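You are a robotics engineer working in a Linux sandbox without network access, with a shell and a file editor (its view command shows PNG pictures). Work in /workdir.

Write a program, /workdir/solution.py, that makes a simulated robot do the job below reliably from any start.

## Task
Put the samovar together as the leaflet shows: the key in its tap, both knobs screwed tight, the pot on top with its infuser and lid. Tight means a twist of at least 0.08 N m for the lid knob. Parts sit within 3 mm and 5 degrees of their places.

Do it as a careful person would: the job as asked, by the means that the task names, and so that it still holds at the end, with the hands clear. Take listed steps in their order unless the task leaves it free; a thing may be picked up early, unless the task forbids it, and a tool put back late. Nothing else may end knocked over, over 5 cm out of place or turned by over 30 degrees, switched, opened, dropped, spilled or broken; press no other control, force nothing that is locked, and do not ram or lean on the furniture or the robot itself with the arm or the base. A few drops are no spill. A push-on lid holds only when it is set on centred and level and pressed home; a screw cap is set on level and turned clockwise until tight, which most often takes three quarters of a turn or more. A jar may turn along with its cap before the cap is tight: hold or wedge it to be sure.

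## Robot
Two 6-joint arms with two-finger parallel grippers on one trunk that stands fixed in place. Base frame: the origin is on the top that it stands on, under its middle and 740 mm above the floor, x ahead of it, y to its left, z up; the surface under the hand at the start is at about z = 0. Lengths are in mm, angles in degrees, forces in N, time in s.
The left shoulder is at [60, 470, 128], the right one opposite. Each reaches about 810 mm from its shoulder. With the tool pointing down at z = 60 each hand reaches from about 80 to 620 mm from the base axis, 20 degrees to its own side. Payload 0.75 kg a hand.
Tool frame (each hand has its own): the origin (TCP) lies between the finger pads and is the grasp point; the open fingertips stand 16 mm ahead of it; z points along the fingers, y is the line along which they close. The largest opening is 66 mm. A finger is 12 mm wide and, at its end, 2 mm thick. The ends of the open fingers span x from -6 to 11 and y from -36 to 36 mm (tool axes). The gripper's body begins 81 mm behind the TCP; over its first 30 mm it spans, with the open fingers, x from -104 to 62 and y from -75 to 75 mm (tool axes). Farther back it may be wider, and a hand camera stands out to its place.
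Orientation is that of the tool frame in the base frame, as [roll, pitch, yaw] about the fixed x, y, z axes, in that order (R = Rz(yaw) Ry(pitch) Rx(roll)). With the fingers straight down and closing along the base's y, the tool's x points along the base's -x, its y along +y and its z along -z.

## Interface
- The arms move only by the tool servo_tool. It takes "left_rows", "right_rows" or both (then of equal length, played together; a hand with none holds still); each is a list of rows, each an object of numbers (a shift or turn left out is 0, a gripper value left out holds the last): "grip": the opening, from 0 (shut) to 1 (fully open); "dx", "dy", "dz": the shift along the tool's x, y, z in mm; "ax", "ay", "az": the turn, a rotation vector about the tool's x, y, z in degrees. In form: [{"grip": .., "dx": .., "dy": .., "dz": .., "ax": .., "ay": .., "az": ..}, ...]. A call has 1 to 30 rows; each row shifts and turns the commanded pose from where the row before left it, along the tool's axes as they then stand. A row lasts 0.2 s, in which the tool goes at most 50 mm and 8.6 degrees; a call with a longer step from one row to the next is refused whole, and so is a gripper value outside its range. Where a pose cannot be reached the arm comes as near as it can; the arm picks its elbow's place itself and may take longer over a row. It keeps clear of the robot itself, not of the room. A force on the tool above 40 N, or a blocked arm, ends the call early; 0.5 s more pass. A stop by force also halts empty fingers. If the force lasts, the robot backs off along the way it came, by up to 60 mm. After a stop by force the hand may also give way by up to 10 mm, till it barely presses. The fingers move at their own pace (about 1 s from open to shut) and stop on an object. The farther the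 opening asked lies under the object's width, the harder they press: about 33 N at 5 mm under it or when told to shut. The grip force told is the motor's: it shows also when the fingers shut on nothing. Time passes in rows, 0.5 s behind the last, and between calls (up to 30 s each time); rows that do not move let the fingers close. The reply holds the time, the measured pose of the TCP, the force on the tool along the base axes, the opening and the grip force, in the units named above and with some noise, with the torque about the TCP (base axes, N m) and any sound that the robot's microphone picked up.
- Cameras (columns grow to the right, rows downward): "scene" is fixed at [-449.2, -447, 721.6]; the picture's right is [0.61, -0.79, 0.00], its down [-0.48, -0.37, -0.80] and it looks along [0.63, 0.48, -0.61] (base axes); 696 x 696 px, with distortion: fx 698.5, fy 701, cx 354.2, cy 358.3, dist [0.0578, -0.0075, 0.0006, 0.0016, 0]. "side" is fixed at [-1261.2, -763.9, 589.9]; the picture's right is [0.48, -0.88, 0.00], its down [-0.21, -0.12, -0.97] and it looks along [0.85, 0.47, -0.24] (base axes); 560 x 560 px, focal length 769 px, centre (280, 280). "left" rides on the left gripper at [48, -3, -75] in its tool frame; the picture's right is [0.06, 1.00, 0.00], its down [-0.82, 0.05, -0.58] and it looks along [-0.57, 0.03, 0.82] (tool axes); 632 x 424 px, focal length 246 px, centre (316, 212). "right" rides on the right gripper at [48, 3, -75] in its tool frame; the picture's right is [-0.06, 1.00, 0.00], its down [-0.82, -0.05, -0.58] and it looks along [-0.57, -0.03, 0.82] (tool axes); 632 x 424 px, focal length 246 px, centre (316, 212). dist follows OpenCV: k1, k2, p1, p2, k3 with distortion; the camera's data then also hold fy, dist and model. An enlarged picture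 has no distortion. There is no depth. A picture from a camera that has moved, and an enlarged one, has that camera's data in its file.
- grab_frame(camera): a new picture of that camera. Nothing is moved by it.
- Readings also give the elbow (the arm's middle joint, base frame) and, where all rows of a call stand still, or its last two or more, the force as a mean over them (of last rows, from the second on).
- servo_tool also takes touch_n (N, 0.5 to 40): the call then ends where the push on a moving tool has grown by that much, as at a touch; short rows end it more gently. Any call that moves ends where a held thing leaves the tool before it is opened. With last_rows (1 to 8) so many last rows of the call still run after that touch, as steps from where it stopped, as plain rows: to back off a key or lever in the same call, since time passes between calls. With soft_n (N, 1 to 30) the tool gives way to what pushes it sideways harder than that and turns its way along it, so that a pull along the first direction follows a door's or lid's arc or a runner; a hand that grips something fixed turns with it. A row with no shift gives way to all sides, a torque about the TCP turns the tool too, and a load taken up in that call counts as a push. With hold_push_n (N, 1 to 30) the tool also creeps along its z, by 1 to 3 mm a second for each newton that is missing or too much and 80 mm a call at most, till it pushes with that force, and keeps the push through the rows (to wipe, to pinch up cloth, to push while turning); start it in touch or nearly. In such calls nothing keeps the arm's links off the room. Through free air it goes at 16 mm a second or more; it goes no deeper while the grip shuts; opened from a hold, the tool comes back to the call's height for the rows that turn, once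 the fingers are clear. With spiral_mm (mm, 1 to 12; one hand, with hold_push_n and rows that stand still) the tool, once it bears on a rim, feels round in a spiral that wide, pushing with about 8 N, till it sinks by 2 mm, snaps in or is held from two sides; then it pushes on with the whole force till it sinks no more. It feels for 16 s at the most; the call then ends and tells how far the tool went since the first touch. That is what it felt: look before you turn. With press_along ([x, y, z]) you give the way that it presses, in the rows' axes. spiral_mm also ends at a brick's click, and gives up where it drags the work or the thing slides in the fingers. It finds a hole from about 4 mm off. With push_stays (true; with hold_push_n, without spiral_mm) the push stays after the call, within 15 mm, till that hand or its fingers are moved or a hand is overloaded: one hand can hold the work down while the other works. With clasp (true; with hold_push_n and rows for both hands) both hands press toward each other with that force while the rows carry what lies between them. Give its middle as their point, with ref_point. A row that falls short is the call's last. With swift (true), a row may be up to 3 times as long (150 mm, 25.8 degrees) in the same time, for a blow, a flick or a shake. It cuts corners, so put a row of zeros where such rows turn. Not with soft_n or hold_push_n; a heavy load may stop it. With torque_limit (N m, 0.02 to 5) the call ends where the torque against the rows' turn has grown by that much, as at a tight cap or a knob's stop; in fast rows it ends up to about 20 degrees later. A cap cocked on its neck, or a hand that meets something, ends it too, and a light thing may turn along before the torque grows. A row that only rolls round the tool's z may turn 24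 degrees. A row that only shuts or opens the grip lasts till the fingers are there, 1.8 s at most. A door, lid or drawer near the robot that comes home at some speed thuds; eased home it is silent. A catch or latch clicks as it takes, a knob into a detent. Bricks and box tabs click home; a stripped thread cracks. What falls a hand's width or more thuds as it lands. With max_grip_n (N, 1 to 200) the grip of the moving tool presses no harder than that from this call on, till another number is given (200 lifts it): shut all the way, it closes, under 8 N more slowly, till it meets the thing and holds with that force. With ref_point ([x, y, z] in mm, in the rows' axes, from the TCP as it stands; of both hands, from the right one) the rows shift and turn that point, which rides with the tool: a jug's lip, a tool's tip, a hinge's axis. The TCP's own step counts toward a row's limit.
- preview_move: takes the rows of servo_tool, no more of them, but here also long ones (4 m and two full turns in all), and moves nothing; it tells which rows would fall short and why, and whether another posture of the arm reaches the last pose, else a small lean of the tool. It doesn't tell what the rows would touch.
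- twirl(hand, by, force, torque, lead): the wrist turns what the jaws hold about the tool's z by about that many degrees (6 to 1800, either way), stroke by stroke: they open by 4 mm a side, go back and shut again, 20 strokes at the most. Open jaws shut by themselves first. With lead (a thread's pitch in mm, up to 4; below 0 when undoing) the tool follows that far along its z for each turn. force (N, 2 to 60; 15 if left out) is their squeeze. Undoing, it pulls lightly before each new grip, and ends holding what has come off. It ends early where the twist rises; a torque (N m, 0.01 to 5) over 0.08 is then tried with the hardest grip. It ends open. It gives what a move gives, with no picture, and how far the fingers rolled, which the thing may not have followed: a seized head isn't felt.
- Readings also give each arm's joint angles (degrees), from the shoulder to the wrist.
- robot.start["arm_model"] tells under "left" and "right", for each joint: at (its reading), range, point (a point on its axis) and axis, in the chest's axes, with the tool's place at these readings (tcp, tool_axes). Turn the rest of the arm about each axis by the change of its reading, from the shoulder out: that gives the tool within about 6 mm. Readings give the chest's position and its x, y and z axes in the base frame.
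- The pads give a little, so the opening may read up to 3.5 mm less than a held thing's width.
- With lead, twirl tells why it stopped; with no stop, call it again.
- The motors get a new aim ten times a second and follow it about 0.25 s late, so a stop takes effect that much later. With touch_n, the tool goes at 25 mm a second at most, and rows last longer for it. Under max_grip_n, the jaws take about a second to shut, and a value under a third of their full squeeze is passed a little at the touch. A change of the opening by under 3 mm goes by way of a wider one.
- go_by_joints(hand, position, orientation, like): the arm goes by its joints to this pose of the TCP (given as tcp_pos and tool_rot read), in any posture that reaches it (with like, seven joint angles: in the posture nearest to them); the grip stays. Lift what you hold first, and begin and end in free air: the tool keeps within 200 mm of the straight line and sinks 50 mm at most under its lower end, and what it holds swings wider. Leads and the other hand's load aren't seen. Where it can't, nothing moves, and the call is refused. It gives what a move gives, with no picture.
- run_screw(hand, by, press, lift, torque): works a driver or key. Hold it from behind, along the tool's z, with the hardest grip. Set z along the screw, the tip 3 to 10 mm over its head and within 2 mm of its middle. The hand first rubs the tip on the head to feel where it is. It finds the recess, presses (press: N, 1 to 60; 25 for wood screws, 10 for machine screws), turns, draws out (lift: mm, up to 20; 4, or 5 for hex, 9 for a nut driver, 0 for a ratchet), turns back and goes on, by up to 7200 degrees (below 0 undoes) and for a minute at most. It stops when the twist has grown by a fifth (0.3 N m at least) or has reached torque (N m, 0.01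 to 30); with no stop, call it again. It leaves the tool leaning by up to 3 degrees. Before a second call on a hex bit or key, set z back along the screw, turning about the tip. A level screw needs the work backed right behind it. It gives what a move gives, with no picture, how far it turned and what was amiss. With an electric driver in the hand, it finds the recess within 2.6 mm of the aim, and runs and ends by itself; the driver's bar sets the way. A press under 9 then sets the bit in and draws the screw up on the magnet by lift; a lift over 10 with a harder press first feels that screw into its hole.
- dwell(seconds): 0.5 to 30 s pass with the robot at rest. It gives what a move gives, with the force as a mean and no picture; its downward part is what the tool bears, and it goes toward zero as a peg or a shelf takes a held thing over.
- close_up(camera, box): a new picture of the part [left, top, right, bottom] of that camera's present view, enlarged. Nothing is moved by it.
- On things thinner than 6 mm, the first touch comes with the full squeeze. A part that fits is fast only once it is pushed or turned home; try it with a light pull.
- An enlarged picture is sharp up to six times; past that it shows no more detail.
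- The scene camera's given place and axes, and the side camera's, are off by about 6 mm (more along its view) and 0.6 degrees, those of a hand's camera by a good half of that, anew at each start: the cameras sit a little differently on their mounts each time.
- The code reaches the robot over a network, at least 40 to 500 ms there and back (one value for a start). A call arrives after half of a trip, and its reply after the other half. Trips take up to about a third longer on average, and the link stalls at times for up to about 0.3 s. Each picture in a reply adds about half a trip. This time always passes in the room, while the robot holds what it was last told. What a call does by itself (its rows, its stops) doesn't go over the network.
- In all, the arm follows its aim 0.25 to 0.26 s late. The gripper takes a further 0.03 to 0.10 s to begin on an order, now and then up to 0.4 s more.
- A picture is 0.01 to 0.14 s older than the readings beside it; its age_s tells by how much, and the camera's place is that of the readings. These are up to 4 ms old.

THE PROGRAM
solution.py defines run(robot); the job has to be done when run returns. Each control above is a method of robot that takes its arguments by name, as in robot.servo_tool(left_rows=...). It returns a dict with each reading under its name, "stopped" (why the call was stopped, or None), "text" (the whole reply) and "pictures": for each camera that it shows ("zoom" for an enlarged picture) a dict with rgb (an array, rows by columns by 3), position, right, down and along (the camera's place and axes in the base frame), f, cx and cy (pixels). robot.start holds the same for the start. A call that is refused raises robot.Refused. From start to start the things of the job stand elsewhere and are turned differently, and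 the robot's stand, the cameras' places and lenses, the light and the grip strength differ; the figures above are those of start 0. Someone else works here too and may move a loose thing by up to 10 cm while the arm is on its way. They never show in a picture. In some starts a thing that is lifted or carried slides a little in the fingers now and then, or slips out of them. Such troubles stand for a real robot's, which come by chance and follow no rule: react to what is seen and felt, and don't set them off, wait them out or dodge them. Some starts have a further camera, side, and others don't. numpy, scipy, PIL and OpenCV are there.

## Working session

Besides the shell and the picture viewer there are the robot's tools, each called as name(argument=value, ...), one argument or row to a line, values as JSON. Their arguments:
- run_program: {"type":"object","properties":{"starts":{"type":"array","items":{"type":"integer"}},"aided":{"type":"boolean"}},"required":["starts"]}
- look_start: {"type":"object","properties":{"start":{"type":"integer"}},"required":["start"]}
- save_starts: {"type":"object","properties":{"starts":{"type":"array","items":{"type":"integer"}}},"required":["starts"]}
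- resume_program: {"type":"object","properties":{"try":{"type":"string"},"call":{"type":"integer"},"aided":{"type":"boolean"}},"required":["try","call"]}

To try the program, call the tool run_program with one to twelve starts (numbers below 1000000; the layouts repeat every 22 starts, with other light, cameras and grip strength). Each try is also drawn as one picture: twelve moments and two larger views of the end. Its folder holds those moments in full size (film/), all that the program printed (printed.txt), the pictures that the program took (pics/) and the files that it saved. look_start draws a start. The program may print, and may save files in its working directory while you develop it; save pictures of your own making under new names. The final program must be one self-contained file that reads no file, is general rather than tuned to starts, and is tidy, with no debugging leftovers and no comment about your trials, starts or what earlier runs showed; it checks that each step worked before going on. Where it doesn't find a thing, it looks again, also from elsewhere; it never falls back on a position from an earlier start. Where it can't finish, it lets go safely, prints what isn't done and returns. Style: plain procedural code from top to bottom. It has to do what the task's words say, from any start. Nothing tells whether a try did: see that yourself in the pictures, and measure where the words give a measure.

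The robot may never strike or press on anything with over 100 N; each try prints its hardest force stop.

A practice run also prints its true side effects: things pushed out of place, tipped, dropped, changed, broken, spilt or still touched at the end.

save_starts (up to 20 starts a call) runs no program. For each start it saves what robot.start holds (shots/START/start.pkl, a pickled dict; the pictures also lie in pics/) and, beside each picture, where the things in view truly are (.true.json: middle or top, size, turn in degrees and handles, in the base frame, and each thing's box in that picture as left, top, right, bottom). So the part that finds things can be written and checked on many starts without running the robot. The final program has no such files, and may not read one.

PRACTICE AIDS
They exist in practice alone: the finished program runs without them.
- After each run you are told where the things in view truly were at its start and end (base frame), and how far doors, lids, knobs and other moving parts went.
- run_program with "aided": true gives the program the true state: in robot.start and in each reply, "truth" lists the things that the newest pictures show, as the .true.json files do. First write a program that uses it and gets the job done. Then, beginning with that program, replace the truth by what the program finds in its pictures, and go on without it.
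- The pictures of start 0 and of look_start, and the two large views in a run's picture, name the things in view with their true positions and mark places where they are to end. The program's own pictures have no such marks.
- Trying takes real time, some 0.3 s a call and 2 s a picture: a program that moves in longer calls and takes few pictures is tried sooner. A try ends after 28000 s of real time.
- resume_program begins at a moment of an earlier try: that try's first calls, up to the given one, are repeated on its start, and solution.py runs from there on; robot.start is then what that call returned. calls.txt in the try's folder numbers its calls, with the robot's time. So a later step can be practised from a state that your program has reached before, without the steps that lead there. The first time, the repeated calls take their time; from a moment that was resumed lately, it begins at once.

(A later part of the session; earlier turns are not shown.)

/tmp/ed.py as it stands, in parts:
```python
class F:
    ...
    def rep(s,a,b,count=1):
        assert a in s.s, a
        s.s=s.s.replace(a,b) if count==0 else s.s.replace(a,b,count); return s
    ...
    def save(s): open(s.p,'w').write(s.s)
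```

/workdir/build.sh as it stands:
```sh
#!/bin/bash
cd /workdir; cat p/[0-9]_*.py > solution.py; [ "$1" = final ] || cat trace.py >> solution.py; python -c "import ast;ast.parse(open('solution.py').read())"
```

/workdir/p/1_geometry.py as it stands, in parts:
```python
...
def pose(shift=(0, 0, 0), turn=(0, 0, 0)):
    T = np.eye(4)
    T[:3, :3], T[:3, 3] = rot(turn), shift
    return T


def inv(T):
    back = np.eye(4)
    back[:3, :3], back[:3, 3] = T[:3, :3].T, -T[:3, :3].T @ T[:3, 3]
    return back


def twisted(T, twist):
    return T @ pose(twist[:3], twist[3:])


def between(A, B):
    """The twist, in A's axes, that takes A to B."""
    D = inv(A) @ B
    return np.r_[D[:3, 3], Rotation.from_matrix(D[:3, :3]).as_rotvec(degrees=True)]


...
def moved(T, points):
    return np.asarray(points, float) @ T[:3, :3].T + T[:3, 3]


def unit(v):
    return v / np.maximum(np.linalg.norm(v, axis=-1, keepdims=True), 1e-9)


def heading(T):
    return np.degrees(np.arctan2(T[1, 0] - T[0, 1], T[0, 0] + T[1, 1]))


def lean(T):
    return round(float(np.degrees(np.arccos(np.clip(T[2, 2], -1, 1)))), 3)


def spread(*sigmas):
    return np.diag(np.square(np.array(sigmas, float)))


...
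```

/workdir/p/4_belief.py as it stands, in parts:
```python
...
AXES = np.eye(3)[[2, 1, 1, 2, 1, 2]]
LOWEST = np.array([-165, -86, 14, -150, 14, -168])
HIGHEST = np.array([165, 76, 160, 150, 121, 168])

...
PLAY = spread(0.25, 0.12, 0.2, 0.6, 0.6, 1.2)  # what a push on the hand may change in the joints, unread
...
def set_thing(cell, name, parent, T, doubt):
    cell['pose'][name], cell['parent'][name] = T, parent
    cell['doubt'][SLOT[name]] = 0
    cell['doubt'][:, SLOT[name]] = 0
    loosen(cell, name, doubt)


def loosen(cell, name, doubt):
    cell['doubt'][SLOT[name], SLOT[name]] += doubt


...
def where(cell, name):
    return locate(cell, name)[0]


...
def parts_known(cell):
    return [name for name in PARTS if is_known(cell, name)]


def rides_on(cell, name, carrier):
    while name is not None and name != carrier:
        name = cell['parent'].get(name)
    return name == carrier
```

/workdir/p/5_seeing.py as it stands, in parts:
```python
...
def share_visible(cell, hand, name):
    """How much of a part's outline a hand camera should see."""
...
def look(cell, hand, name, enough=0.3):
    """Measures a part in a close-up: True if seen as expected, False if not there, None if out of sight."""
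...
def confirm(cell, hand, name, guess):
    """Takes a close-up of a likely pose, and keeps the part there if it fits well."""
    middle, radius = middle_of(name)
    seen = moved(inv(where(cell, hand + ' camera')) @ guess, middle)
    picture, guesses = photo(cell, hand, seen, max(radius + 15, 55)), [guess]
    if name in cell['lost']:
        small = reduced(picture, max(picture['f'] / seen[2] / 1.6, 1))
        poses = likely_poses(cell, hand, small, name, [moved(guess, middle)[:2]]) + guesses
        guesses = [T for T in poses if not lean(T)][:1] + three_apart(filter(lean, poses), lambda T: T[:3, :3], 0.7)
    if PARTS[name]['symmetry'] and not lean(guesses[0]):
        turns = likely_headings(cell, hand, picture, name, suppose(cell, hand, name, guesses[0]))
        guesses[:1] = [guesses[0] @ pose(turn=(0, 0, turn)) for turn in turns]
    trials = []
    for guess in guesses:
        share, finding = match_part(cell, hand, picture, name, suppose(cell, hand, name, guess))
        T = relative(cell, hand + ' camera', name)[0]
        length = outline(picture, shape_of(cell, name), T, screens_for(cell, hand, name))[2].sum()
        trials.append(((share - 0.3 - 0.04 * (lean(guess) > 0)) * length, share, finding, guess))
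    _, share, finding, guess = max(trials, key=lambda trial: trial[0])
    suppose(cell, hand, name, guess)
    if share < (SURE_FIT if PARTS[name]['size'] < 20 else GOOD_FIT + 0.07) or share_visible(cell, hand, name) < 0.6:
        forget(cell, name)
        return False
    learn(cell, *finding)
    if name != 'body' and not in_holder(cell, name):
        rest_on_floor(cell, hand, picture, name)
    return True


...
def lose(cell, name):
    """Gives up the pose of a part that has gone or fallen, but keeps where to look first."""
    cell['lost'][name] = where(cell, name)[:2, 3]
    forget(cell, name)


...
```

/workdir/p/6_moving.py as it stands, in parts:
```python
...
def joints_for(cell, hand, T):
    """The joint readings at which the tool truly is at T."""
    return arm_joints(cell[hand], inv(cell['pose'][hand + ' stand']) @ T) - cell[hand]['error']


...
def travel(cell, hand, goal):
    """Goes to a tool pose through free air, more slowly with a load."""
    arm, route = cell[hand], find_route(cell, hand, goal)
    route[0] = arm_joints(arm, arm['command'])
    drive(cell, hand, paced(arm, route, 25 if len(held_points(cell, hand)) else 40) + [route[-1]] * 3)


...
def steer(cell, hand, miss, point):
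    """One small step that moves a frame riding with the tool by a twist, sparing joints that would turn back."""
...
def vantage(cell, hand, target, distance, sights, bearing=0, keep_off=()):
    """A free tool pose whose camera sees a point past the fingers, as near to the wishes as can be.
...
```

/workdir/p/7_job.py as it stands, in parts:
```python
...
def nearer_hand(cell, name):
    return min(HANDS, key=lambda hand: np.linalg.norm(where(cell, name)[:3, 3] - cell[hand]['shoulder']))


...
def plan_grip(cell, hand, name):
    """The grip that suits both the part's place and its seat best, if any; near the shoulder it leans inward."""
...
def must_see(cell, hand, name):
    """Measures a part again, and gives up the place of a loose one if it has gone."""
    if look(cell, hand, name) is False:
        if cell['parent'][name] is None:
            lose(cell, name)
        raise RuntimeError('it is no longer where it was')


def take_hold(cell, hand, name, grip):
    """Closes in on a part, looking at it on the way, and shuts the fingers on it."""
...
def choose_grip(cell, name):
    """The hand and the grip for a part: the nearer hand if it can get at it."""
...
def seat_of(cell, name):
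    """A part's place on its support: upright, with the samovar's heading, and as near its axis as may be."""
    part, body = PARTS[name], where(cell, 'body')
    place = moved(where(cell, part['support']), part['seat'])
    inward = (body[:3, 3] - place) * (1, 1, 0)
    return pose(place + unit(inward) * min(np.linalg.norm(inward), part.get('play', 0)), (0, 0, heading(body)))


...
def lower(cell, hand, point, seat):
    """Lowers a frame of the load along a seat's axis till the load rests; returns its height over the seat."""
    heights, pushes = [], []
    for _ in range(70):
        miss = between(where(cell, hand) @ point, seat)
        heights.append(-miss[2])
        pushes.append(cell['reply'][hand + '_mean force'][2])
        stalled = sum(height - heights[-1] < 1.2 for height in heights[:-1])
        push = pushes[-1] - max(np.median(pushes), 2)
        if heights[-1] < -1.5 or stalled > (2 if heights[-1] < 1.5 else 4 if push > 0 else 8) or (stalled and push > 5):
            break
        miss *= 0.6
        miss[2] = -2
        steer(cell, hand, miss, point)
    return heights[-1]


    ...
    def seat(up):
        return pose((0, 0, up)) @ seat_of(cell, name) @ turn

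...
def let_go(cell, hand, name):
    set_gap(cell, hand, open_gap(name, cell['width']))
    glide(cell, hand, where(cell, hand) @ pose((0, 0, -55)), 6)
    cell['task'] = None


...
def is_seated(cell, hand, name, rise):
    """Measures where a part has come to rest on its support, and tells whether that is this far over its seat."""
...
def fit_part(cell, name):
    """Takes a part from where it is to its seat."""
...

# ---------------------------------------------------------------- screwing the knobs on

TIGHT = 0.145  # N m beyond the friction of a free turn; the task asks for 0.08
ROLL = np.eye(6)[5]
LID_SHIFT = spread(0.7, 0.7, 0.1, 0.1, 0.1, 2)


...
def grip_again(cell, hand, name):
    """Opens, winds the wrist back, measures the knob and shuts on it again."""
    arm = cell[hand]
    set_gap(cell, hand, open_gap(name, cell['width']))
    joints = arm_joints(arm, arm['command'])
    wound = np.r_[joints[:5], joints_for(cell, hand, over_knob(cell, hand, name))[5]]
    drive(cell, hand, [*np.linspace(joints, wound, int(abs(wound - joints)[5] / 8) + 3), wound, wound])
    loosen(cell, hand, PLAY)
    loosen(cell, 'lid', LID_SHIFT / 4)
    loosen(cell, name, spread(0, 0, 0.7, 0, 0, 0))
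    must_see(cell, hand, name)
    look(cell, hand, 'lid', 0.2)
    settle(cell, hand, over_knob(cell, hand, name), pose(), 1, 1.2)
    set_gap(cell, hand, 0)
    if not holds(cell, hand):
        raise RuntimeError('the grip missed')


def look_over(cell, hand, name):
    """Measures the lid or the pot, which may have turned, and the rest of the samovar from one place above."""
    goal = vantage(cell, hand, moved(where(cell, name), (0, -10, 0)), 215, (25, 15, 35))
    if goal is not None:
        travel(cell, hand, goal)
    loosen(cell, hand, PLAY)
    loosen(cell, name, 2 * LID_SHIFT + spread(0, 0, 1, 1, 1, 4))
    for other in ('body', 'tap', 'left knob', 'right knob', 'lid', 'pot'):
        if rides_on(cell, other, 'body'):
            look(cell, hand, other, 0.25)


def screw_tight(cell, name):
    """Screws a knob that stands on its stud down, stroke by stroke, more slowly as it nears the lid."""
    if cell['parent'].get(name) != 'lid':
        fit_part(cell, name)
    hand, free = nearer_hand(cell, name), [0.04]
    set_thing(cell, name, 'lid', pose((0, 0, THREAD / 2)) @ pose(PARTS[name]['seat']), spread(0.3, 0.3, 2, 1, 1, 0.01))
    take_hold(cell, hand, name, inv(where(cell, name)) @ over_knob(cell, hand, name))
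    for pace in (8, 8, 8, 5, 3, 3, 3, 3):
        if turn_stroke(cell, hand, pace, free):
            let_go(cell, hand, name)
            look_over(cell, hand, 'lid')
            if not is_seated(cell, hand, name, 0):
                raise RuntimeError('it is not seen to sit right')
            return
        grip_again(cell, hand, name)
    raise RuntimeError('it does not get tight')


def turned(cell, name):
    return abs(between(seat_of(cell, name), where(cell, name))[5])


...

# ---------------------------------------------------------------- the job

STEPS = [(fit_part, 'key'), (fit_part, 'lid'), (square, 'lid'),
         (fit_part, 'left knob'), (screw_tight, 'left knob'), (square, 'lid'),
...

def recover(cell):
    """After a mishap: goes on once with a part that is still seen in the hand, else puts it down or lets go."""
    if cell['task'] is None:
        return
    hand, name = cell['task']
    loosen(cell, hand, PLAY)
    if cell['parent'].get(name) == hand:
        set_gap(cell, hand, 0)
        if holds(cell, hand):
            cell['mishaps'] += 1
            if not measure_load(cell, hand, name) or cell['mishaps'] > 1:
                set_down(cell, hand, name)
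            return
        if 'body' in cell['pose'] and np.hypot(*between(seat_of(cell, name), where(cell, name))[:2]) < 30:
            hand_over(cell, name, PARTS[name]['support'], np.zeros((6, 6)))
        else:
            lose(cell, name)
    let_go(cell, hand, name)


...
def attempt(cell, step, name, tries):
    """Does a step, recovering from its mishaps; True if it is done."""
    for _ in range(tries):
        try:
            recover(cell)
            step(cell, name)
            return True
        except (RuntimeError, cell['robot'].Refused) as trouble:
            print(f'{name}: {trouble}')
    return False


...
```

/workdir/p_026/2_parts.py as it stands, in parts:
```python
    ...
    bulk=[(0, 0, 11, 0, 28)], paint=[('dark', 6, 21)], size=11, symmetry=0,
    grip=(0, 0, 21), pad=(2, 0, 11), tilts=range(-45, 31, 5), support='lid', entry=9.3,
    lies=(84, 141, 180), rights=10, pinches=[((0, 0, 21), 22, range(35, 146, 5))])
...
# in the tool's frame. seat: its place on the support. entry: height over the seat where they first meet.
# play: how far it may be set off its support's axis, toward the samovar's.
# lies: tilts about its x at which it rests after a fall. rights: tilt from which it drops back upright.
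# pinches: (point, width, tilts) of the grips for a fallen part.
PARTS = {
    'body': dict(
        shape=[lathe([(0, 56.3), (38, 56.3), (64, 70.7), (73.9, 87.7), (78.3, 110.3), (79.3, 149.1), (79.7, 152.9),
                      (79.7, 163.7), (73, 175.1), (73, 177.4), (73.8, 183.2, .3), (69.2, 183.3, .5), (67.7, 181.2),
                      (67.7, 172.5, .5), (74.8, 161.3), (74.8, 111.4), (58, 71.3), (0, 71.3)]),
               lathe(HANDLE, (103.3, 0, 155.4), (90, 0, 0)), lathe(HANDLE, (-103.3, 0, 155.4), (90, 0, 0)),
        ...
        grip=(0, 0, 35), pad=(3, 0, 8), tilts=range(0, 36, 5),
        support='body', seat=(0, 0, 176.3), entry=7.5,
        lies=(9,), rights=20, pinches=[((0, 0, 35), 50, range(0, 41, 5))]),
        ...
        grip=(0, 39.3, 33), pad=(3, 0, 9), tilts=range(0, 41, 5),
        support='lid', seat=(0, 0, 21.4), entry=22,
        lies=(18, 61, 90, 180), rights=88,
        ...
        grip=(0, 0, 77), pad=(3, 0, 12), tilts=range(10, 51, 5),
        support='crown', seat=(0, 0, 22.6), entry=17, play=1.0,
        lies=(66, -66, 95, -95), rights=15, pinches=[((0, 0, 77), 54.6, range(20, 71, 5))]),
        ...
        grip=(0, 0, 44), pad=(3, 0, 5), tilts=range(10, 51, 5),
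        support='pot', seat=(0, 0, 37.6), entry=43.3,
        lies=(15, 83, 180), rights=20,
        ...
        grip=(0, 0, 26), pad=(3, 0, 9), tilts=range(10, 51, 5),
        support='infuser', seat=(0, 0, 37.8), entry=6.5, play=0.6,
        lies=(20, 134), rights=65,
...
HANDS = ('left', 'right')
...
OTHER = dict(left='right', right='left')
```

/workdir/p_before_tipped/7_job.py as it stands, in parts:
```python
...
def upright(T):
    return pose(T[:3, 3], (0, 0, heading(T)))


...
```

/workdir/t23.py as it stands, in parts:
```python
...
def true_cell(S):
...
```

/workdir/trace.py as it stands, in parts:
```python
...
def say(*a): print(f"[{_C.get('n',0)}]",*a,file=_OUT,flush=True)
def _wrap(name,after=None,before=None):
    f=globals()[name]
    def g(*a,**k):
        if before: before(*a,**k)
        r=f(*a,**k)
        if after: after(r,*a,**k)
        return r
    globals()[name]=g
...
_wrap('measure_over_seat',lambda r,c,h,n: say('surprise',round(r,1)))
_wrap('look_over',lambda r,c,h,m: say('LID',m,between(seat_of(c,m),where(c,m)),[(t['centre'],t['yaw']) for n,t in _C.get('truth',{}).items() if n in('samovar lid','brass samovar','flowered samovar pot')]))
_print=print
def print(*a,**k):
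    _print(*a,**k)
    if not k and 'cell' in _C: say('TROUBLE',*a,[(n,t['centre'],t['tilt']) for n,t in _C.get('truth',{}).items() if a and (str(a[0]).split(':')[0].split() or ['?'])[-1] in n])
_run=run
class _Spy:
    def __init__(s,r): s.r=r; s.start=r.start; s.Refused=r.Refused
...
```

```bash
cd /workdir && cp -r p p_027 && cat > e1.py <<'E'
from ed import *
F('p/4_belief.py') if 0 else None
f=F('p/3_outline.py')
f.rep("LOWEST = np.array([-165,","LOWEST = np.array([-125,").rep("HIGHEST = np.array([165,","HIGHEST = np.array([125,").save()

f=F('p/2_parts.py') if 'play=1.0' in open('p/2_parts.py').read() else F('p/1_geometry.py')
f.rep("support='lid', entry=9.3,","support='lid', entry=9.3, play=0.2,")
f.rep("# play: how far it may be set off its support's axis, toward the samovar's.\n","# play: how far it can shift on its seat. within: how near the samovar's axis it is to end.\n")
f.rep("seat=(0, 0, 176.3), entry=7.5,","seat=(0, 0, 176.3), entry=7.5, play=2, within=1.2,")
f.rep("seat=(0, 0, 21.4), entry=22,","seat=(0, 0, 21.4), entry=22, play=0.7,")
f.rep("entry=17, play=1.0,","entry=17, play=2, within=1.5,")
f.rep("entry=43.3,","entry=43.3, play=1.1,")
f.rep("entry=6.5, play=0.6,","entry=6.5, play=1.7, within=2,")
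f.save()

f=F('p/5_seeing.py')
f.rep("""        trials.append(((share - 0.3 - 0.04 * (lean(guess) > 0)) * length, share, finding, guess))
    _, share, finding, guess = max(trials, key=lambda trial: trial[0])
""","""        trials.append(((share - 0.3) * length, share, finding, guess))
    trials.sort(key=lambda trial: -trial[0])
    _, share, finding, guess = next((t for t in trials if not lean(t[3]) and t[1] > trials[0][1] - 0.07), trials[0])
""")
f.rep('"""Takes a close-up of a likely pose, and keeps the part there if it fits well."""','"""Takes a close-up of a likely pose, and keeps the part there if it fits well; in doubt, as upright."""')
f.save()

f=F('p/7_job.py')
f.rep('''    """Measures a part again, and gives up the place of a loose one if it has gone."""
    if look(cell, hand, name) is False:
        if cell['parent'][name] is None:
            lose(cell, name)
''','''    """Measures a part again; a loose one that is not seen as expected may lie otherwise, or have gone."""
    if look(cell, hand, name) is False:
        if cell['parent'][name] is None:
            expected = where(cell, name)
            lose(cell, name)
            confirm(cell, hand, name, expected)
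''')
f.rep("""    return pose(place + unit(inward) * min(np.linalg.norm(inward), part.get('play', 0)), (0, 0, heading(body)))""",
"""    return pose(place + unit(inward) * min(np.linalg.norm(inward), part.get('play', 0) / 2), (0, 0, heading(body)))""")
f.rep("""        pushes.append(cell['reply'][hand + '_mean force'][2])""","""        pushes.append(cell['reply'].get(hand + '_mean force', cell['reply'][hand + '_ft_force'])[2])""")
f.between("def look_over(cell, hand, name):","def screw_tight","")
f.rep("            look_over(cell, hand, 'lid')\n","            look_over(cell, 'lid', [hand])\n")
f.between("def turned(cell, name):","# ---------------------------------------------------------------- the job","")
f.rep("""# ---------------------------------------------------------------- screwing the knobs on
""",'''# ---------------------------------------------------------------- keeping the parts in line

SHIFT = spread(1.2, 1.2, 0.05, 0.05, 0.05, 2)  # of a part that slides on its seat


def measure_all(cell, hand, carrier):
    """Measures a part and all that it carries; returns those that are seen."""
    return [name for name in parts_known(cell) if rides_on(cell, name, carrier) and look(cell, hand, name, 0.25)]


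def face_samovar(cell, hand, name):
    """Goes to where the camera sees both a seated part and the samovar under it, and measures all that it sees."""
    target = moved(where(cell, 'body'), (0, -10, (where(cell, name)[2, 3] + 165) / 2))
    goal = vantage(cell, hand, target, 270, (45, 35, 55))
    if goal is not None:
        travel(cell, hand, goal)
    loosen(cell, hand, PLAY)
    return measure_all(cell, hand, 'body')


def look_over(cell, name, hands):
    """Measures how the parts, level on their seats, have shifted and turned; True if this part is seen."""
    loosen(cell, 'body', spread(2, 2, 0, 0, 0, 2))
    for other, part in PARTS.items():
        if 'play' in part and rides_on(cell, other, 'body'):
            set_thing(cell, other, part['support'], pose(part['seat'], (0, 0, heading(cell['pose'][other]))),
                      spread(part['play'], part['play'], 0.3, 0.1, 0.1, 5 if part['symmetry'] else 0.01))
    return any([name in face_samovar(cell, hand, name) for hand in hands])


def out_of_line(cell, name):
    """The twist that would bring a seated part to the samovar's axis and heading."""
    T, body = where(cell, name), where(cell, 'body')
    turn = heading(inv(T) @ body) if PARTS[name]['symmetry'] else 0
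    return np.r_[between(T, pose((*body[:2, 3], T[2, 3])))[:2], 0, 0, 0, turn]


def nudge(cell, name):
    """Grips a seated part and slides it into line while the other hand watches."""
    hand, grip = choose_grip(cell, name)
    take_hold(cell, hand, name, grip)
    loosen(cell, name, SHIFT)
    face_samovar(cell, OTHER[hand], name)
    for _ in range(6):
        miss = out_of_line(cell, name)
        if np.hypot(*miss[:2]) < 0.6 and abs(miss[5]) < 0.8:
            break
        point, goal = inv(where(cell, hand)) @ where(cell, name), twisted(where(cell, name), 0.8 * miss)
        for _ in range(2):
            steer(cell, hand, 0.8 * between(where(cell, hand) @ point, goal), point)
        loosen(cell, name, SHIFT)
        if not measure_all(cell, OTHER[hand], name):
            break
    let_go(cell, hand, name)
    is_seated(cell, hand, name, 0)


def square(cell, name):
    """Brings a part that the work has shifted or turned back in line, asking less with each try."""
    for slack in (1, 1.3, 1.6, 1.9):
        level = cell['parent'].get(name) == PARTS[name]['support'] and lean(where(cell, name)) < 3.5
        if not level or not look_over(cell, name, HANDS):
            fit_part(cell, name)
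            continue
        miss = out_of_line(cell, name) / slack
        if np.hypot(*miss[:2]) < PARTS[name]['within'] and abs(miss[5]) < 2.2:
            return
        nudge(cell, name)
    raise RuntimeError('it does not stay in line with the samovar')


# ---------------------------------------------------------------- screwing the knobs on
''')
f.rep("""LID_SHIFT = spread(0.7, 0.7, 0.1, 0.1, 0.1, 2)
""","")
f.rep("loosen(cell, 'lid', LID_SHIFT / 4)","loosen(cell, 'lid', SHIFT / 6)")
f.between("STEPS = [","def recover",'''STEPS = [(fit_part, 'key'), (fit_part, 'lid'), (fit_part, 'left knob'), (screw_tight, 'left knob'),
         (fit_part, 'right knob'), (screw_tight, 'right knob'), (square, 'lid'), (fit_part, 'crown'),
         (fit_part, 'pot'), (fit_part, 'infuser'), (square, 'pot'), (fit_part, 'pot lid'), (square, 'pot lid')]


''')
f.rep("        except (RuntimeError, cell['robot'].Refused) as trouble:","        except Exception as trouble:")
f.save()

f=F('trace.py')
f.rep("""_wrap('look_over',lambda r,c,h,m: say('LID',m,between(seat_of(c,m),where(c,m)),[(t['centre'],t['yaw']) for n,t in _C.get('truth',{}).items() if n in('samovar lid','brass samovar','flowered samovar pot')]))""",
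"""def _line(tag,c):
    B=inv(where(c,'body')); T=_C.get('truth',{}); b=T.get('brass samovar'); out=[]
    for n,k in (('lid','samovar lid'),('crown','samovar crown'),('pot','flowered samovar pot'),('infuser','tea infuser'),('pot lid','china pot lid')):
        if rides_on(c,n,'body'):
            X=B@where(c,n); s=f"{n} {X[0,3]:.1f},{X[1,3]:.1f}"+(f"/{heading(X):.1f}" if PARTS[n]['symmetry'] else '')
            if b and k in T:
                d=moved(inv(pose((*b['centre'][:2],0),(0,0,b['yaw']))@pose((0,36.3,0))),T[k]['centre'])-(n=='pot',0,0)
                s+=f" ({d[0]:.1f},{d[1]:.1f}"+(f"/{T[k]['yaw']-b['yaw']:.0f}" if PARTS[n]['symmetry'] else '')+')'
            out.append(s)
    say(tag,' | '.join(out))
_wrap('look_over',lambda r,c,m,h: _line(f'LINE {m} {r}',c))
_wrap('out_of_line',lambda r,c,m: _C.get('nudging') and _line('  nudge',c))
_wrap('nudge',lambda r,*a:_C.update(nudging=0),lambda *a:_C.update(nudging=1))""")
f.rep("    _print(*a,**k)\n","    _print(*a,**k)\n    import sys\n    if sys.exc_info()[0] not in (None,RuntimeError): say('Error',_tb.format_exc())\n")
f.save()
E
PYTHONPATH=. python e1.py && ./build.sh && grep -n "play" p/*.py | cut -c1-160 && cat > t30.py <<'E'
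from t23 import *
for S in (0,12,17):
    cell=true_cell(S)
    for n in ('key','lid','left knob','right knob','crown','pot','infuser','pot lid'):
        set_thing(cell,n,PARTS[n]['support'],pose(PARTS[n]['seat']),np.eye(6))
        m={'right knob':'lid','infuser':'pot','pot lid':'pot lid'}.get(n)
        if not m: continue
        hand=nearer_hand(cell,m); grip=plan_grip(cell,hand,m); jj=cell[hand]['joints']
        for h,busy in (('left',0),('right',0),(OTHER[hand],1)):
                if busy: cell[hand]['joints']=joints_for(cell,hand,where(cell,m)@grip); cell[hand]['gap']=PARTS[m]['pinches'][0][1]
                g=vantage(cell,h,moved(where(cell,'body'),(0,-10,(where(cell,m)[2,3]+165)/2)),270,(45,35,55))
                if g is None: print(S,m,h,None); continue
                j=cell[h]['joints']; cell[h]['joints']=joints_for(cell,h,g)
                C=where(cell,h+' camera')
                print(S,m,h,busy,C[:3,3].round(),' '.join(f"{m}:{share_visible(cell,h,m):.2f}" for m in parts_known(cell) if rides_on(cell,m,'body')))
                cell[h]['joints']=j
        cell[hand]['joints']=jj; cell[hand]['gap']=66
E
python t30.py
```

```text
0 right knob left 176 215 25 [201. 100. 371.] body:0.23 tap:0.36 key:0.64 lid:0.82 left knob:0.94 right knob:0.87
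0 right knob left 190 250 35 [182. 149. 395.] body:0.32 tap:0.38 key:0.61 lid:0.87 left knob:0.86 right knob:0.87
0 right knob left 170 270 45 [165. 193. 361.] body:0.38 tap:0.45 key:0.69 lid:0.89 left knob:0.86 right knob:0.70
0 right knob left 170 270 60 [150. 234. 305.] body:0.30 tap:0.16 key:0.59 lid:0.84 left knob:0.85 right knob:0.49
0 right knob right 176 215 25 [202. -71. 371.] body:0.23 tap:0.38 key:0.69 lid:0.82 left knob:0.87 right knob:0.94
0 right knob right 190 250 35 [ 185. -120.  395.] body:0.33 tap:0.39 key:0.63 lid:0.87 left knob:0.87 right knob:0.86
0 right knob right 170 270 45 [ 169. -165.  361.] body:0.38 tap:0.47 key:0.69 lid:0.89 left knob:0.70 right knob:0.86
0 right knob right 170 270 60 [ 154. -205.  305.] body:0.30 tap:0.19 key:0.62 lid:0.84 left knob:0.48 right knob:0.85
0 pot lid left 176 215 25 [192. 124. 425.] body:0.41 tap:0.50 key:0.80 lid:0.42 left knob:0.80 right knob:0.00 crown:0.22 pot:0.66 infuser:0.13 pot lid:1.00
0 pot lid left 190 250 35 [182. 149. 395.] body:0.31 tap:0.38 key:0.61 lid:0.46 left knob:0.86 right knob:0.00 crown:0.30 pot:0.64 infuser:0.15 pot lid:0.96
0 pot lid left 170 270 45 [165. 193. 361.] body:0.36 tap:0.45 key:0.69 lid:0.54 left knob:0.86 right knob:0.00 crown:0.37 pot:0.61 infuser:0.16 pot lid:0.85
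0 pot lid left 170 270 60 [150. 234. 305.] body:0.30 tap:0.16 key:0.59 lid:0.56 left knob:0.85 right knob:0.00 crown:0.60 pot:0.72 infuser:0.27 pot lid:0.72
0 pot lid right 176 215 25 [ 180. -134.  401.] body:0.40 tap:0.61 key:0.75 lid:0.48 left knob:0.00 right knob:0.85 crown:0.27 pot:0.59 infuser:0.15 pot lid:0.95
0 pot lid right 190 250 35 [ 152. -103.  395.] body:0.27 tap:0.05 key:0.15 lid:0.45 left knob:0.00 right knob:0.85 crown:0.31 pot:0.61 infuser:0.14 pot lid:0.96
0 pot lid right 170 270 45 [ 169. -165.  361.] body:0.37 tap:0.47 key:0.69 lid:0.54 left knob:0.00 right knob:0.86 crown:0.39 pot:0.58 infuser:0.16 pot lid:0.85
0 pot lid right 170 270 60 [ 154. -205.  305.] body:0.30 tap:0.19 key:0.62 lid:0.57 left knob:0.00 right knob:0.85 crown:0.61 pot:0.70 infuser:0.27 pot lid:0.72
12 right knob left 176 215 25 [195. 118. 371.] body:0.25 tap:0.45 key:0.76 lid:0.82 left knob:0.94 right knob:0.87
12 right knob left 190 250 35 [176. 167. 395.] body:0.33 tap:0.43 key:0.74 lid:0.87 left knob:0.86 right knob:0.85
12 right knob left 170 270 45 [159. 212. 361.] body:0.38 tap:0.49 key:0.69 lid:0.90 left knob:0.86 right knob:0.69
12 right knob left 170 270 60 [144. 252. 305.] body:0.32 tap:0.26 key:0.67 lid:0.84 left knob:0.86 right knob:0.45
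12 right knob right 176 215 25 [199. -53. 371.] body:0.23 tap:0.37 key:0.64 lid:0.83 left knob:0.87 right knob:0.94
12 right knob right 190 250 35 [ 183. -103.  395.] body:0.33 tap:0.37 key:0.60 lid:0.87 left knob:0.87 right knob:0.86
12 right knob right 170 270 45 [ 168. -148.  361.] body:0.38 tap:0.44 key:0.69 lid:0.89 left knob:0.71 right knob:0.86
12 right knob right 170 270 60 [ 154. -188.  305.] body:0.30 tap:0.16 key:0.58 lid:0.84 left knob:0.51 right knob:0.85
12 pot lid left 176 215 25 [186. 142. 425.] body:0.41 tap:0.49 key:0.77 lid:0.41 left knob:0.76 right knob:0.00 crown:0.21 pot:0.63 infuser:0.13 pot lid:1.00
12 pot lid left 190 250 35 [176. 167. 395.] body:0.32 tap:0.43 key:0.74 lid:0.46 left knob:0.86 right knob:0.00 crown:0.29 pot:0.64 infuser:0.15 pot lid:0.97
12 pot lid left 170 270 45 [159. 212. 361.] body:0.37 tap:0.49 key:0.69 lid:0.55 left knob:0.86 right knob:0.00 crown:0.36 pot:0.61 infuser:0.16 pot lid:0.85
12 pot lid left 170 270 60 [144. 252. 305.] body:0.32 tap:0.26 key:0.67 lid:0.57 left knob:0.86 right knob:0.00 crown:0.61 pot:0.72 infuser:0.27 pot lid:0.72
12 pot lid right 176 215 25 [ 178. -116.  401.] body:0.40 tap:0.57 key:0.74 lid:0.47 left knob:0.00 right knob:0.85 crown:0.28 pot:0.59 infuser:0.15 pot lid:0.95
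12 pot lid right 190 250 35 [149. -86. 395.] body:0.27 tap:0.04 key:0.12 lid:0.45 left knob:0.00 right knob:0.86 crown:0.32 pot:0.63 infuser:0.14 pot lid:0.95
12 pot lid right 170 270 45 [ 168. -148.  361.] body:0.37 tap:0.44 key:0.69 lid:0.54 left knob:0.00 right knob:0.86 crown:0.38 pot:0.56 infuser:0.16 pot lid:0.85
12 pot lid right 170 270 60 [ 154. -188.  305.] body:0.30 tap:0.16 key:0.58 lid:0.56 left knob:0.00 right knob:0.85 crown:0.61 pot:0.70 infuser:0.27 pot lid:0.72
17 right knob left 176 215 25 [223.  85. 371.] body:0.23 tap:0.34 key:0.56 lid:0.83 left knob:0.92 right knob:0.87
17 right knob left 190 250 35 [202. 133. 395.] body:0.31 tap:0.27 key:0.47 lid:0.87 left knob:0.86 right knob:0.87
17 right knob left 170 270 45 [184. 177. 361.] body:0.36 tap:0.31 key:0.59 lid:0.88 left knob:0.86 right knob:0.71
17 right knob left 170 270 60 [167. 217. 305.] body:0.29 tap:0.10 key:0.44 lid:0.84 left knob:0.85 right knob:0.61
17 right knob right 176 215 25 [223. -83. 371.] body:0.23 tap:0.37 key:0.65 lid:0.82 left knob:0.87 right knob:0.94
17 right knob right 190 250 35 [ 202. -131.  395.] body:0.32 tap:0.38 key:0.61 lid:0.87 left knob:0.87 right knob:0.86
17 right knob right 170 270 45 [ 184. -175.  361.] body:0.38 tap:0.45 key:0.69 lid:0.89 left knob:0.70 right knob:0.86
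17 right knob right 170 270 60 [ 167. -214.  305.] body:0.30 tap:0.17 key:0.60 lid:0.84 left knob:0.49 right knob:0.85
17 pot lid left 176 215 25 [213. 108. 425.] body:0.43 tap:0.51 key:0.82 lid:0.42 left knob:0.85 right knob:0.00 crown:0.22 pot:0.66 infuser:0.13 pot lid:1.00
17 pot lid left 190 250 35 [202. 133. 395.] body:0.29 tap:0.27 key:0.47 lid:0.46 left knob:0.86 right knob:0.00 crown:0.32 pot:0.64 infuser:0.15 pot lid:0.96
17 pot lid left 170 270 45 [184. 177. 361.] body:0.35 tap:0.31 key:0.59 lid:0.53 left knob:0.86 right knob:0.00 crown:0.41 pot:0.60 infuser:0.16 pot lid:0.84
17 pot lid left 170 270 60 [167. 217. 305.] body:0.29 tap:0.10 key:0.44 lid:0.56 left knob:0.85 right knob:0.00 crown:0.59 pot:0.71 infuser:0.27 pot lid:0.72
17 pot lid right 176 215 25 [ 213. -106.  425.] body:0.41 tap:0.50 key:0.80 lid:0.42 left knob:0.00 right knob:0.88 crown:0.21 pot:0.63 infuser:0.13 pot lid:1.00
17 pot lid right 190 250 35 [ 170. -112.  395.] body:0.27 tap:0.04 key:0.12 lid:0.45 left knob:0.00 right knob:0.85 crown:0.31 pot:0.62 infuser:0.14 pot lid:0.95
17 pot lid right 170 270 45 [ 184. -175.  361.] body:0.37 tap:0.45 key:0.69 lid:0.54 left knob:0.00 right knob:0.86 crown:0.38 pot:0.56 infuser:0.16 pot lid:0.85
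17 pot lid right 170 270 60 [ 167. -214.  305.] body:0.30 tap:0.17 key:0.60 lid:0.56 left knob:0.00 right knob:0.85 crown:0.61 pot:0.70 infuser:0.27 pot lid:0.72Traceback (most recent call last):
  File "/workdir/e1.py", line 4, in <module>
    f.rep("LOWEST = np.array([-165,","LOWEST = np.array([-125,").rep("HIGHEST = np.array([165,","HIGHEST = np.array([125,").save()
    ~~~~~^^^^^^^^^^^^^^^^^^^^^^^^^^^^^^^^^^^^^^^^^^^^^^^^^^^^^^^
  File "/workdir/ed.py", line 4, in rep
    assert a in s.s, a
           ^^^^^^^^
AssertionError: LOWEST = np.array([-165,
```

```bash
cd /workdir && grep -ln "^LOWEST" p/*.py; sed -i "s#^F('p/4_belief.py') if 0 else None##; s#f=F('p/3_outline.py')#f=F('p/4_belief.py')#" e1.py && PYTHONPATH=. python e1.py && ./build.sh; grep -n "play" p/*.py | cut -c1-160; cat > t30.py <<'E'
from t23 import *
for S in (0,12,17):
    cell=true_cell(S)
    for n in ('key','lid','left knob','right knob','crown','pot','infuser','pot lid'):
        set_thing(cell,n,PARTS[n]['support'],pose(PARTS[n]['seat']),np.eye(6))
        m={'right knob':'lid','infuser':'pot','pot lid':'pot lid'}.get(n)
        if not m: continue
        hand=nearer_hand(cell,m); grip=plan_grip(cell,hand,m); jj=cell[hand]['joints']
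        for h,busy in (('left',0),('right',0),(OTHER[hand],1)):
                if busy: cell[hand]['joints']=joints_for(cell,hand,where(cell,m)@grip); cell[hand]['gap']=PARTS[m]['pinches'][0][1]
                g=vantage(cell,h,moved(where(cell,'body'),(0,-10,(where(cell,m)[2,3]+165)/2)),270,(45,35,55))
                if g is None: print(S,m,h,None); continue
                j=cell[h]['joints']; cell[h]['joints']=joints_for(cell,h,g)
                C=where(cell,h+' camera')
                print(S,m,h,busy,C[:3,3].round(),' '.join(f"{m}:{share_visible(cell,h,m):.2f}" for m in parts_known(cell) if rides_on(cell,m,'body')))
                cell[h]['joints']=j
        cell[hand]['joints']=jj; cell[hand]['gap']=66
E
python t30.py
```

```text
p/4_belief.py
p/2_parts.py:46:    grip=(0, 0, 21), pad=(2, 0, 11), tilts=range(-45, 31, 5), support='lid', entry=9.3, play=0.2,
p/2_parts.py:53:# play: how far it can shift on its seat. within: how near the samovar's axis it is to end.
p/2_parts.py:89:        support='body', seat=(0, 0, 176.3), entry=7.5, play=2, within=1.2,
p/2_parts.py:99:        support='lid', seat=(0, 0, 21.4), entry=22, play=0.7,
p/2_parts.py:112:        support='crown', seat=(0, 0, 22.6), entry=17, play=2, within=1.5,
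p/2_parts.py:119:        support='pot', seat=(0, 0, 37.6), entry=43.3, play=1.1,
p/2_parts.py:128:        support='infuser', seat=(0, 0, 37.8), entry=6.5, play=1.7, within=2,
p/4_belief.py:131:    """Takes in a reading of the tool; play and sag make the errors drift as the joints move."""
p/7_job.py:254:    return pose(place + unit(inward) * min(np.linalg.norm(inward), part.get('play', 0) / 2), (0, 0, heading(body)))
p/7_job.py:476:        if 'play' in part and rides_on(cell, other, 'body'):
p/7_job.py:478:                      spread(part['play'], part['play'], 0.3, 0.1, 0.1, 5 if part['symmetry'] else 0.01))
0 lid left 0 [165. 193. 362.] body:0.37 tap:0.44 key:0.70 lid:0.89 left knob:0.86 right knob:0.70
0 lid right 0 [ 169. -165.  362.] body:0.38 tap:0.46 key:0.69 lid:0.89 left knob:0.70 right knob:0.86
0 lid right 1 [ 155. -205.  404.] body:0.48 tap:0.63 key:0.71 lid:0.74 left knob:0.00 right knob:0.87
0 pot left 0 [165. 193. 384.] body:0.25 tap:0.18 key:0.44 lid:0.53 left knob:0.86 right knob:0.00 crown:0.35 pot:0.64 infuser:0.73
0 pot right 0 [ 169. -165.  384.] body:0.25 tap:0.21 key:0.49 lid:0.53 left knob:0.00 right knob:0.86 crown:0.37 pot:0.59 infuser:0.73
0 pot right 1 [ 162. -185.  405.] body:0.37 tap:0.44 key:0.72 lid:0.53 left knob:0.00 right knob:0.87 crown:0.37 pot:0.54 infuser:0.64
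0 pot lid left 0 [165. 193. 421.] body:0.17 tap:0.00 key:0.16 lid:0.45 left knob:0.86 right knob:0.00 crown:0.33 pot:0.63 infuser:0.15 pot lid:0.94
0 pot lid right 0 [ 169. -165.  421.] body:0.17 tap:0.00 key:0.18 lid:0.45 left knob:0.00 right knob:0.86 crown:0.30 pot:0.58 infuser:0.15 pot lid:0.94
0 pot lid right 1 [ 162. -185.  442.] body:0.21 tap:0.05 key:0.29 lid:0.50 left knob:0.00 right knob:0.85 crown:0.32 pot:0.58 infuser:0.15 pot lid:0.76
12 lid left 0 [159. 212. 362.] body:0.38 tap:0.49 key:0.69 lid:0.89 left knob:0.86 right knob:0.68
12 lid right 0 [ 168. -148.  362.] body:0.38 tap:0.42 key:0.69 lid:0.89 left knob:0.71 right knob:0.86
12 lid right 1 [ 154. -188.  404.] body:0.49 tap:0.62 key:0.72 lid:0.73 left knob:0.03 right knob:0.87
12 pot left 0 [159. 212. 384.] body:0.27 tap:0.27 key:0.58 lid:0.53 left knob:0.86 right knob:0.00 crown:0.35 pot:0.64 infuser:0.73
12 pot right 0 [ 168. -148.  384.] body:0.25 tap:0.17 key:0.44 lid:0.53 left knob:0.00 right knob:0.86 crown:0.35 pot:0.58 infuser:0.73
12 pot right 1 [ 161. -168.  405.] body:0.38 tap:0.40 key:0.70 lid:0.52 left knob:0.00 right knob:0.88 crown:0.36 pot:0.52 infuser:0.61
12 pot lid left 0 [159. 212. 421.] body:0.17 tap:0.00 key:0.21 lid:0.45 left knob:0.86 right knob:0.00 crown:0.33 pot:0.63 infuser:0.15 pot lid:0.94
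12 pot lid right 0 [ 168. -148.  421.] body:0.17 tap:0.00 key:0.15 lid:0.45 left knob:0.00 right knob:0.86 crown:0.31 pot:0.58 infuser:0.15 pot lid:0.93
12 pot lid right 1 [ 161. -168.  442.] body:0.21 tap:0.03 key:0.23 lid:0.50 left knob:0.00 right knob:0.85 crown:0.31 pot:0.57 infuser:0.15 pot lid:0.75
17 lid left 0 [184. 177. 362.] body:0.37 tap:0.31 key:0.58 lid:0.88 left knob:0.86 right knob:0.71
17 lid right 0 [ 184. -175.  362.] body:0.37 tap:0.45 key:0.70 lid:0.89 left knob:0.70 right knob:0.86
17 lid right 1 [ 229. -209.  383.] body:0.42 tap:0.60 key:0.68 lid:0.78 left knob:0.65 right knob:0.87
17 pot left 0 [184. 177. 384.] body:0.24 tap:0.07 key:0.35 lid:0.52 left knob:0.87 right knob:0.00 crown:0.39 pot:0.64 infuser:0.73
17 pot right 0 [ 184. -175.  384.] body:0.26 tap:0.19 key:0.47 lid:0.53 left knob:0.00 right knob:0.86 crown:0.35 pot:0.58 infuser:0.73
17 pot right 1 [ 176. -194.  405.] body:0.38 tap:0.42 key:0.72 lid:0.53 left knob:0.00 right knob:0.88 crown:0.37 pot:0.51 infuser:0.52
17 pot lid left 0 [184. 177. 421.] body:0.18 tap:0.00 key:0.07 lid:0.46 left knob:0.86 right knob:0.00 crown:0.34 pot:0.63 infuser:0.15 pot lid:0.93
17 pot lid right 0 [ 184. -175.  421.] body:0.17 tap:0.00 key:0.16 lid:0.45 left knob:0.00 right knob:0.86 crown:0.30 pot:0.58 infuser:0.15 pot lid:0.94
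17 pot lid right 1 [ 184. -175.  421.] body:0.17 tap:0.00 key:0.16 lid:0.45 left knob:0.00 right knob:0.86 crown:0.30 pot:0.58 infuser:0.15 pot lid:0.74
```

```bash
cd /workdir && sed -i "s/(0,-10,(where(cell,m)\[2,3\]+165)\/2)),270,(45,35,55))/(0,-10,160)),215+0.3*where(cell,m)[2,3],(35,45,25))/" t30.py && python t30.py
```

```text
0 lid left 0 [178. 159. 379.] body:0.44 tap:0.60 key:0.70 lid:0.87 left knob:0.85 right knob:0.84
0 lid right 0 [ 181. -130.  379.] body:0.43 tap:0.59 key:0.70 lid:0.87 left knob:0.84 right knob:0.85
0 lid right 1 [ 155. -203.  392.] body:0.53 tap:0.62 key:0.71 lid:0.76 left knob:0.16 right knob:0.88
0 pot left 0 [176. 166. 390.] body:0.44 tap:0.60 key:0.72 lid:0.49 left knob:0.86 right knob:0.00 crown:0.32 pot:0.65 infuser:0.73
0 pot right 0 [ 141. -118.  390.] body:0.45 tap:0.38 key:0.57 lid:0.48 left knob:0.00 right knob:0.86 crown:0.35 pot:0.63 infuser:0.73
0 pot right 1 [ 159. -192.  380.] body:0.48 tap:0.62 key:0.70 lid:0.56 left knob:0.00 right knob:0.86 crown:0.42 pot:0.54 infuser:0.62
0 pot lid left 0 [171. 178. 409.] body:0.49 tap:0.63 key:0.71 lid:0.49 left knob:0.85 right knob:0.00 crown:0.32 pot:0.64 infuser:0.15 pot lid:0.94
0 pot lid right 0 [ 174. -149.  409.] body:0.49 tap:0.63 key:0.71 lid:0.49 left knob:0.00 right knob:0.85 crown:0.29 pot:0.60 infuser:0.15 pot lid:0.94
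0 pot lid right 1 [ 154. -207.  396.] body:0.53 tap:0.61 key:0.71 lid:0.54 left knob:0.00 right knob:0.87 crown:0.43 pot:0.58 infuser:0.16 pot lid:0.73
12 lid left 0 [173. 177. 379.] body:0.42 tap:0.58 key:0.70 lid:0.87 left knob:0.85 right knob:0.82
12 lid right 0 [ 179. -112.  379.] body:0.44 tap:0.62 key:0.71 lid:0.87 left knob:0.84 right knob:0.85
12 lid right 1 [ 155. -187.  392.] body:0.53 tap:0.63 key:0.71 lid:0.75 left knob:0.22 right knob:0.87
12 pot left 0 [170. 184. 390.] body:0.44 tap:0.60 key:0.72 lid:0.49 left knob:0.86 right knob:0.00 crown:0.32 pot:0.65 infuser:0.73
12 pot right 0 [ 177. -120.  390.] body:0.45 tap:0.61 key:0.70 lid:0.48 left knob:0.00 right knob:0.86 crown:0.30 pot:0.61 infuser:0.73
12 pot right 1 [ 107. -150.  380.] body:0.47 tap:0.37 key:0.69 lid:0.54 left knob:0.00 right knob:0.86 crown:0.41 pot:0.49 infuser:0.49
12 pot lid left 0 [165. 196. 409.] body:0.49 tap:0.63 key:0.71 lid:0.49 left knob:0.85 right knob:0.00 crown:0.32 pot:0.64 infuser:0.15 pot lid:0.94
12 pot lid right 0 [ 173. -132.  409.] body:0.49 tap:0.63 key:0.71 lid:0.48 left knob:0.00 right knob:0.85 crown:0.30 pot:0.59 infuser:0.15 pot lid:0.94
12 pot lid right 1 [ 153. -191.  396.] body:0.54 tap:0.62 key:0.71 lid:0.54 left knob:0.00 right knob:0.87 crown:0.41 pot:0.58 infuser:0.16 pot lid:0.73
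17 lid left 0 [198. 143. 379.] body:0.42 tap:0.54 key:0.71 lid:0.87 left knob:0.85 right knob:0.84
17 lid right 0 [ 199. -141.  379.] body:0.44 tap:0.60 key:0.70 lid:0.87 left knob:0.84 right knob:0.85
17 lid right 1 [ 168. -213.  392.] body:0.53 tap:0.62 key:0.71 lid:0.73 left knob:0.12 right knob:0.87
17 pot left 0 [195. 150. 390.] body:0.46 tap:0.60 key:0.73 lid:0.48 left knob:0.86 right knob:0.00 crown:0.36 pot:0.65 infuser:0.73
17 pot right 0 [ 159. -126.  390.] body:0.45 tap:0.37 key:0.54 lid:0.48 left knob:0.00 right knob:0.86 crown:0.35 pot:0.63 infuser:0.73
17 pot right 1 [ 173. -202.  380.] body:0.49 tap:0.62 key:0.71 lid:0.55 left knob:0.00 right knob:0.86 crown:0.41 pot:0.53 infuser:0.50
17 pot lid left 0 [190. 162. 409.] body:0.51 tap:0.63 key:0.74 lid:0.49 left knob:0.85 right knob:0.00 crown:0.34 pot:0.64 infuser:0.15 pot lid:0.94
17 pot lid right 0 [ 191. -159.  409.] body:0.49 tap:0.63 key:0.71 lid:0.48 left knob:0.00 right knob:0.85 crown:0.30 pot:0.59 infuser:0.15 pot lid:0.94
17 pot lid right 1 [ 229. -212.  375.] body:0.45 tap:0.58 key:0.67 lid:0.57 left knob:0.00 right knob:0.87 crown:0.50 pot:0.60 infuser:0.15 pot lid:0.73
```

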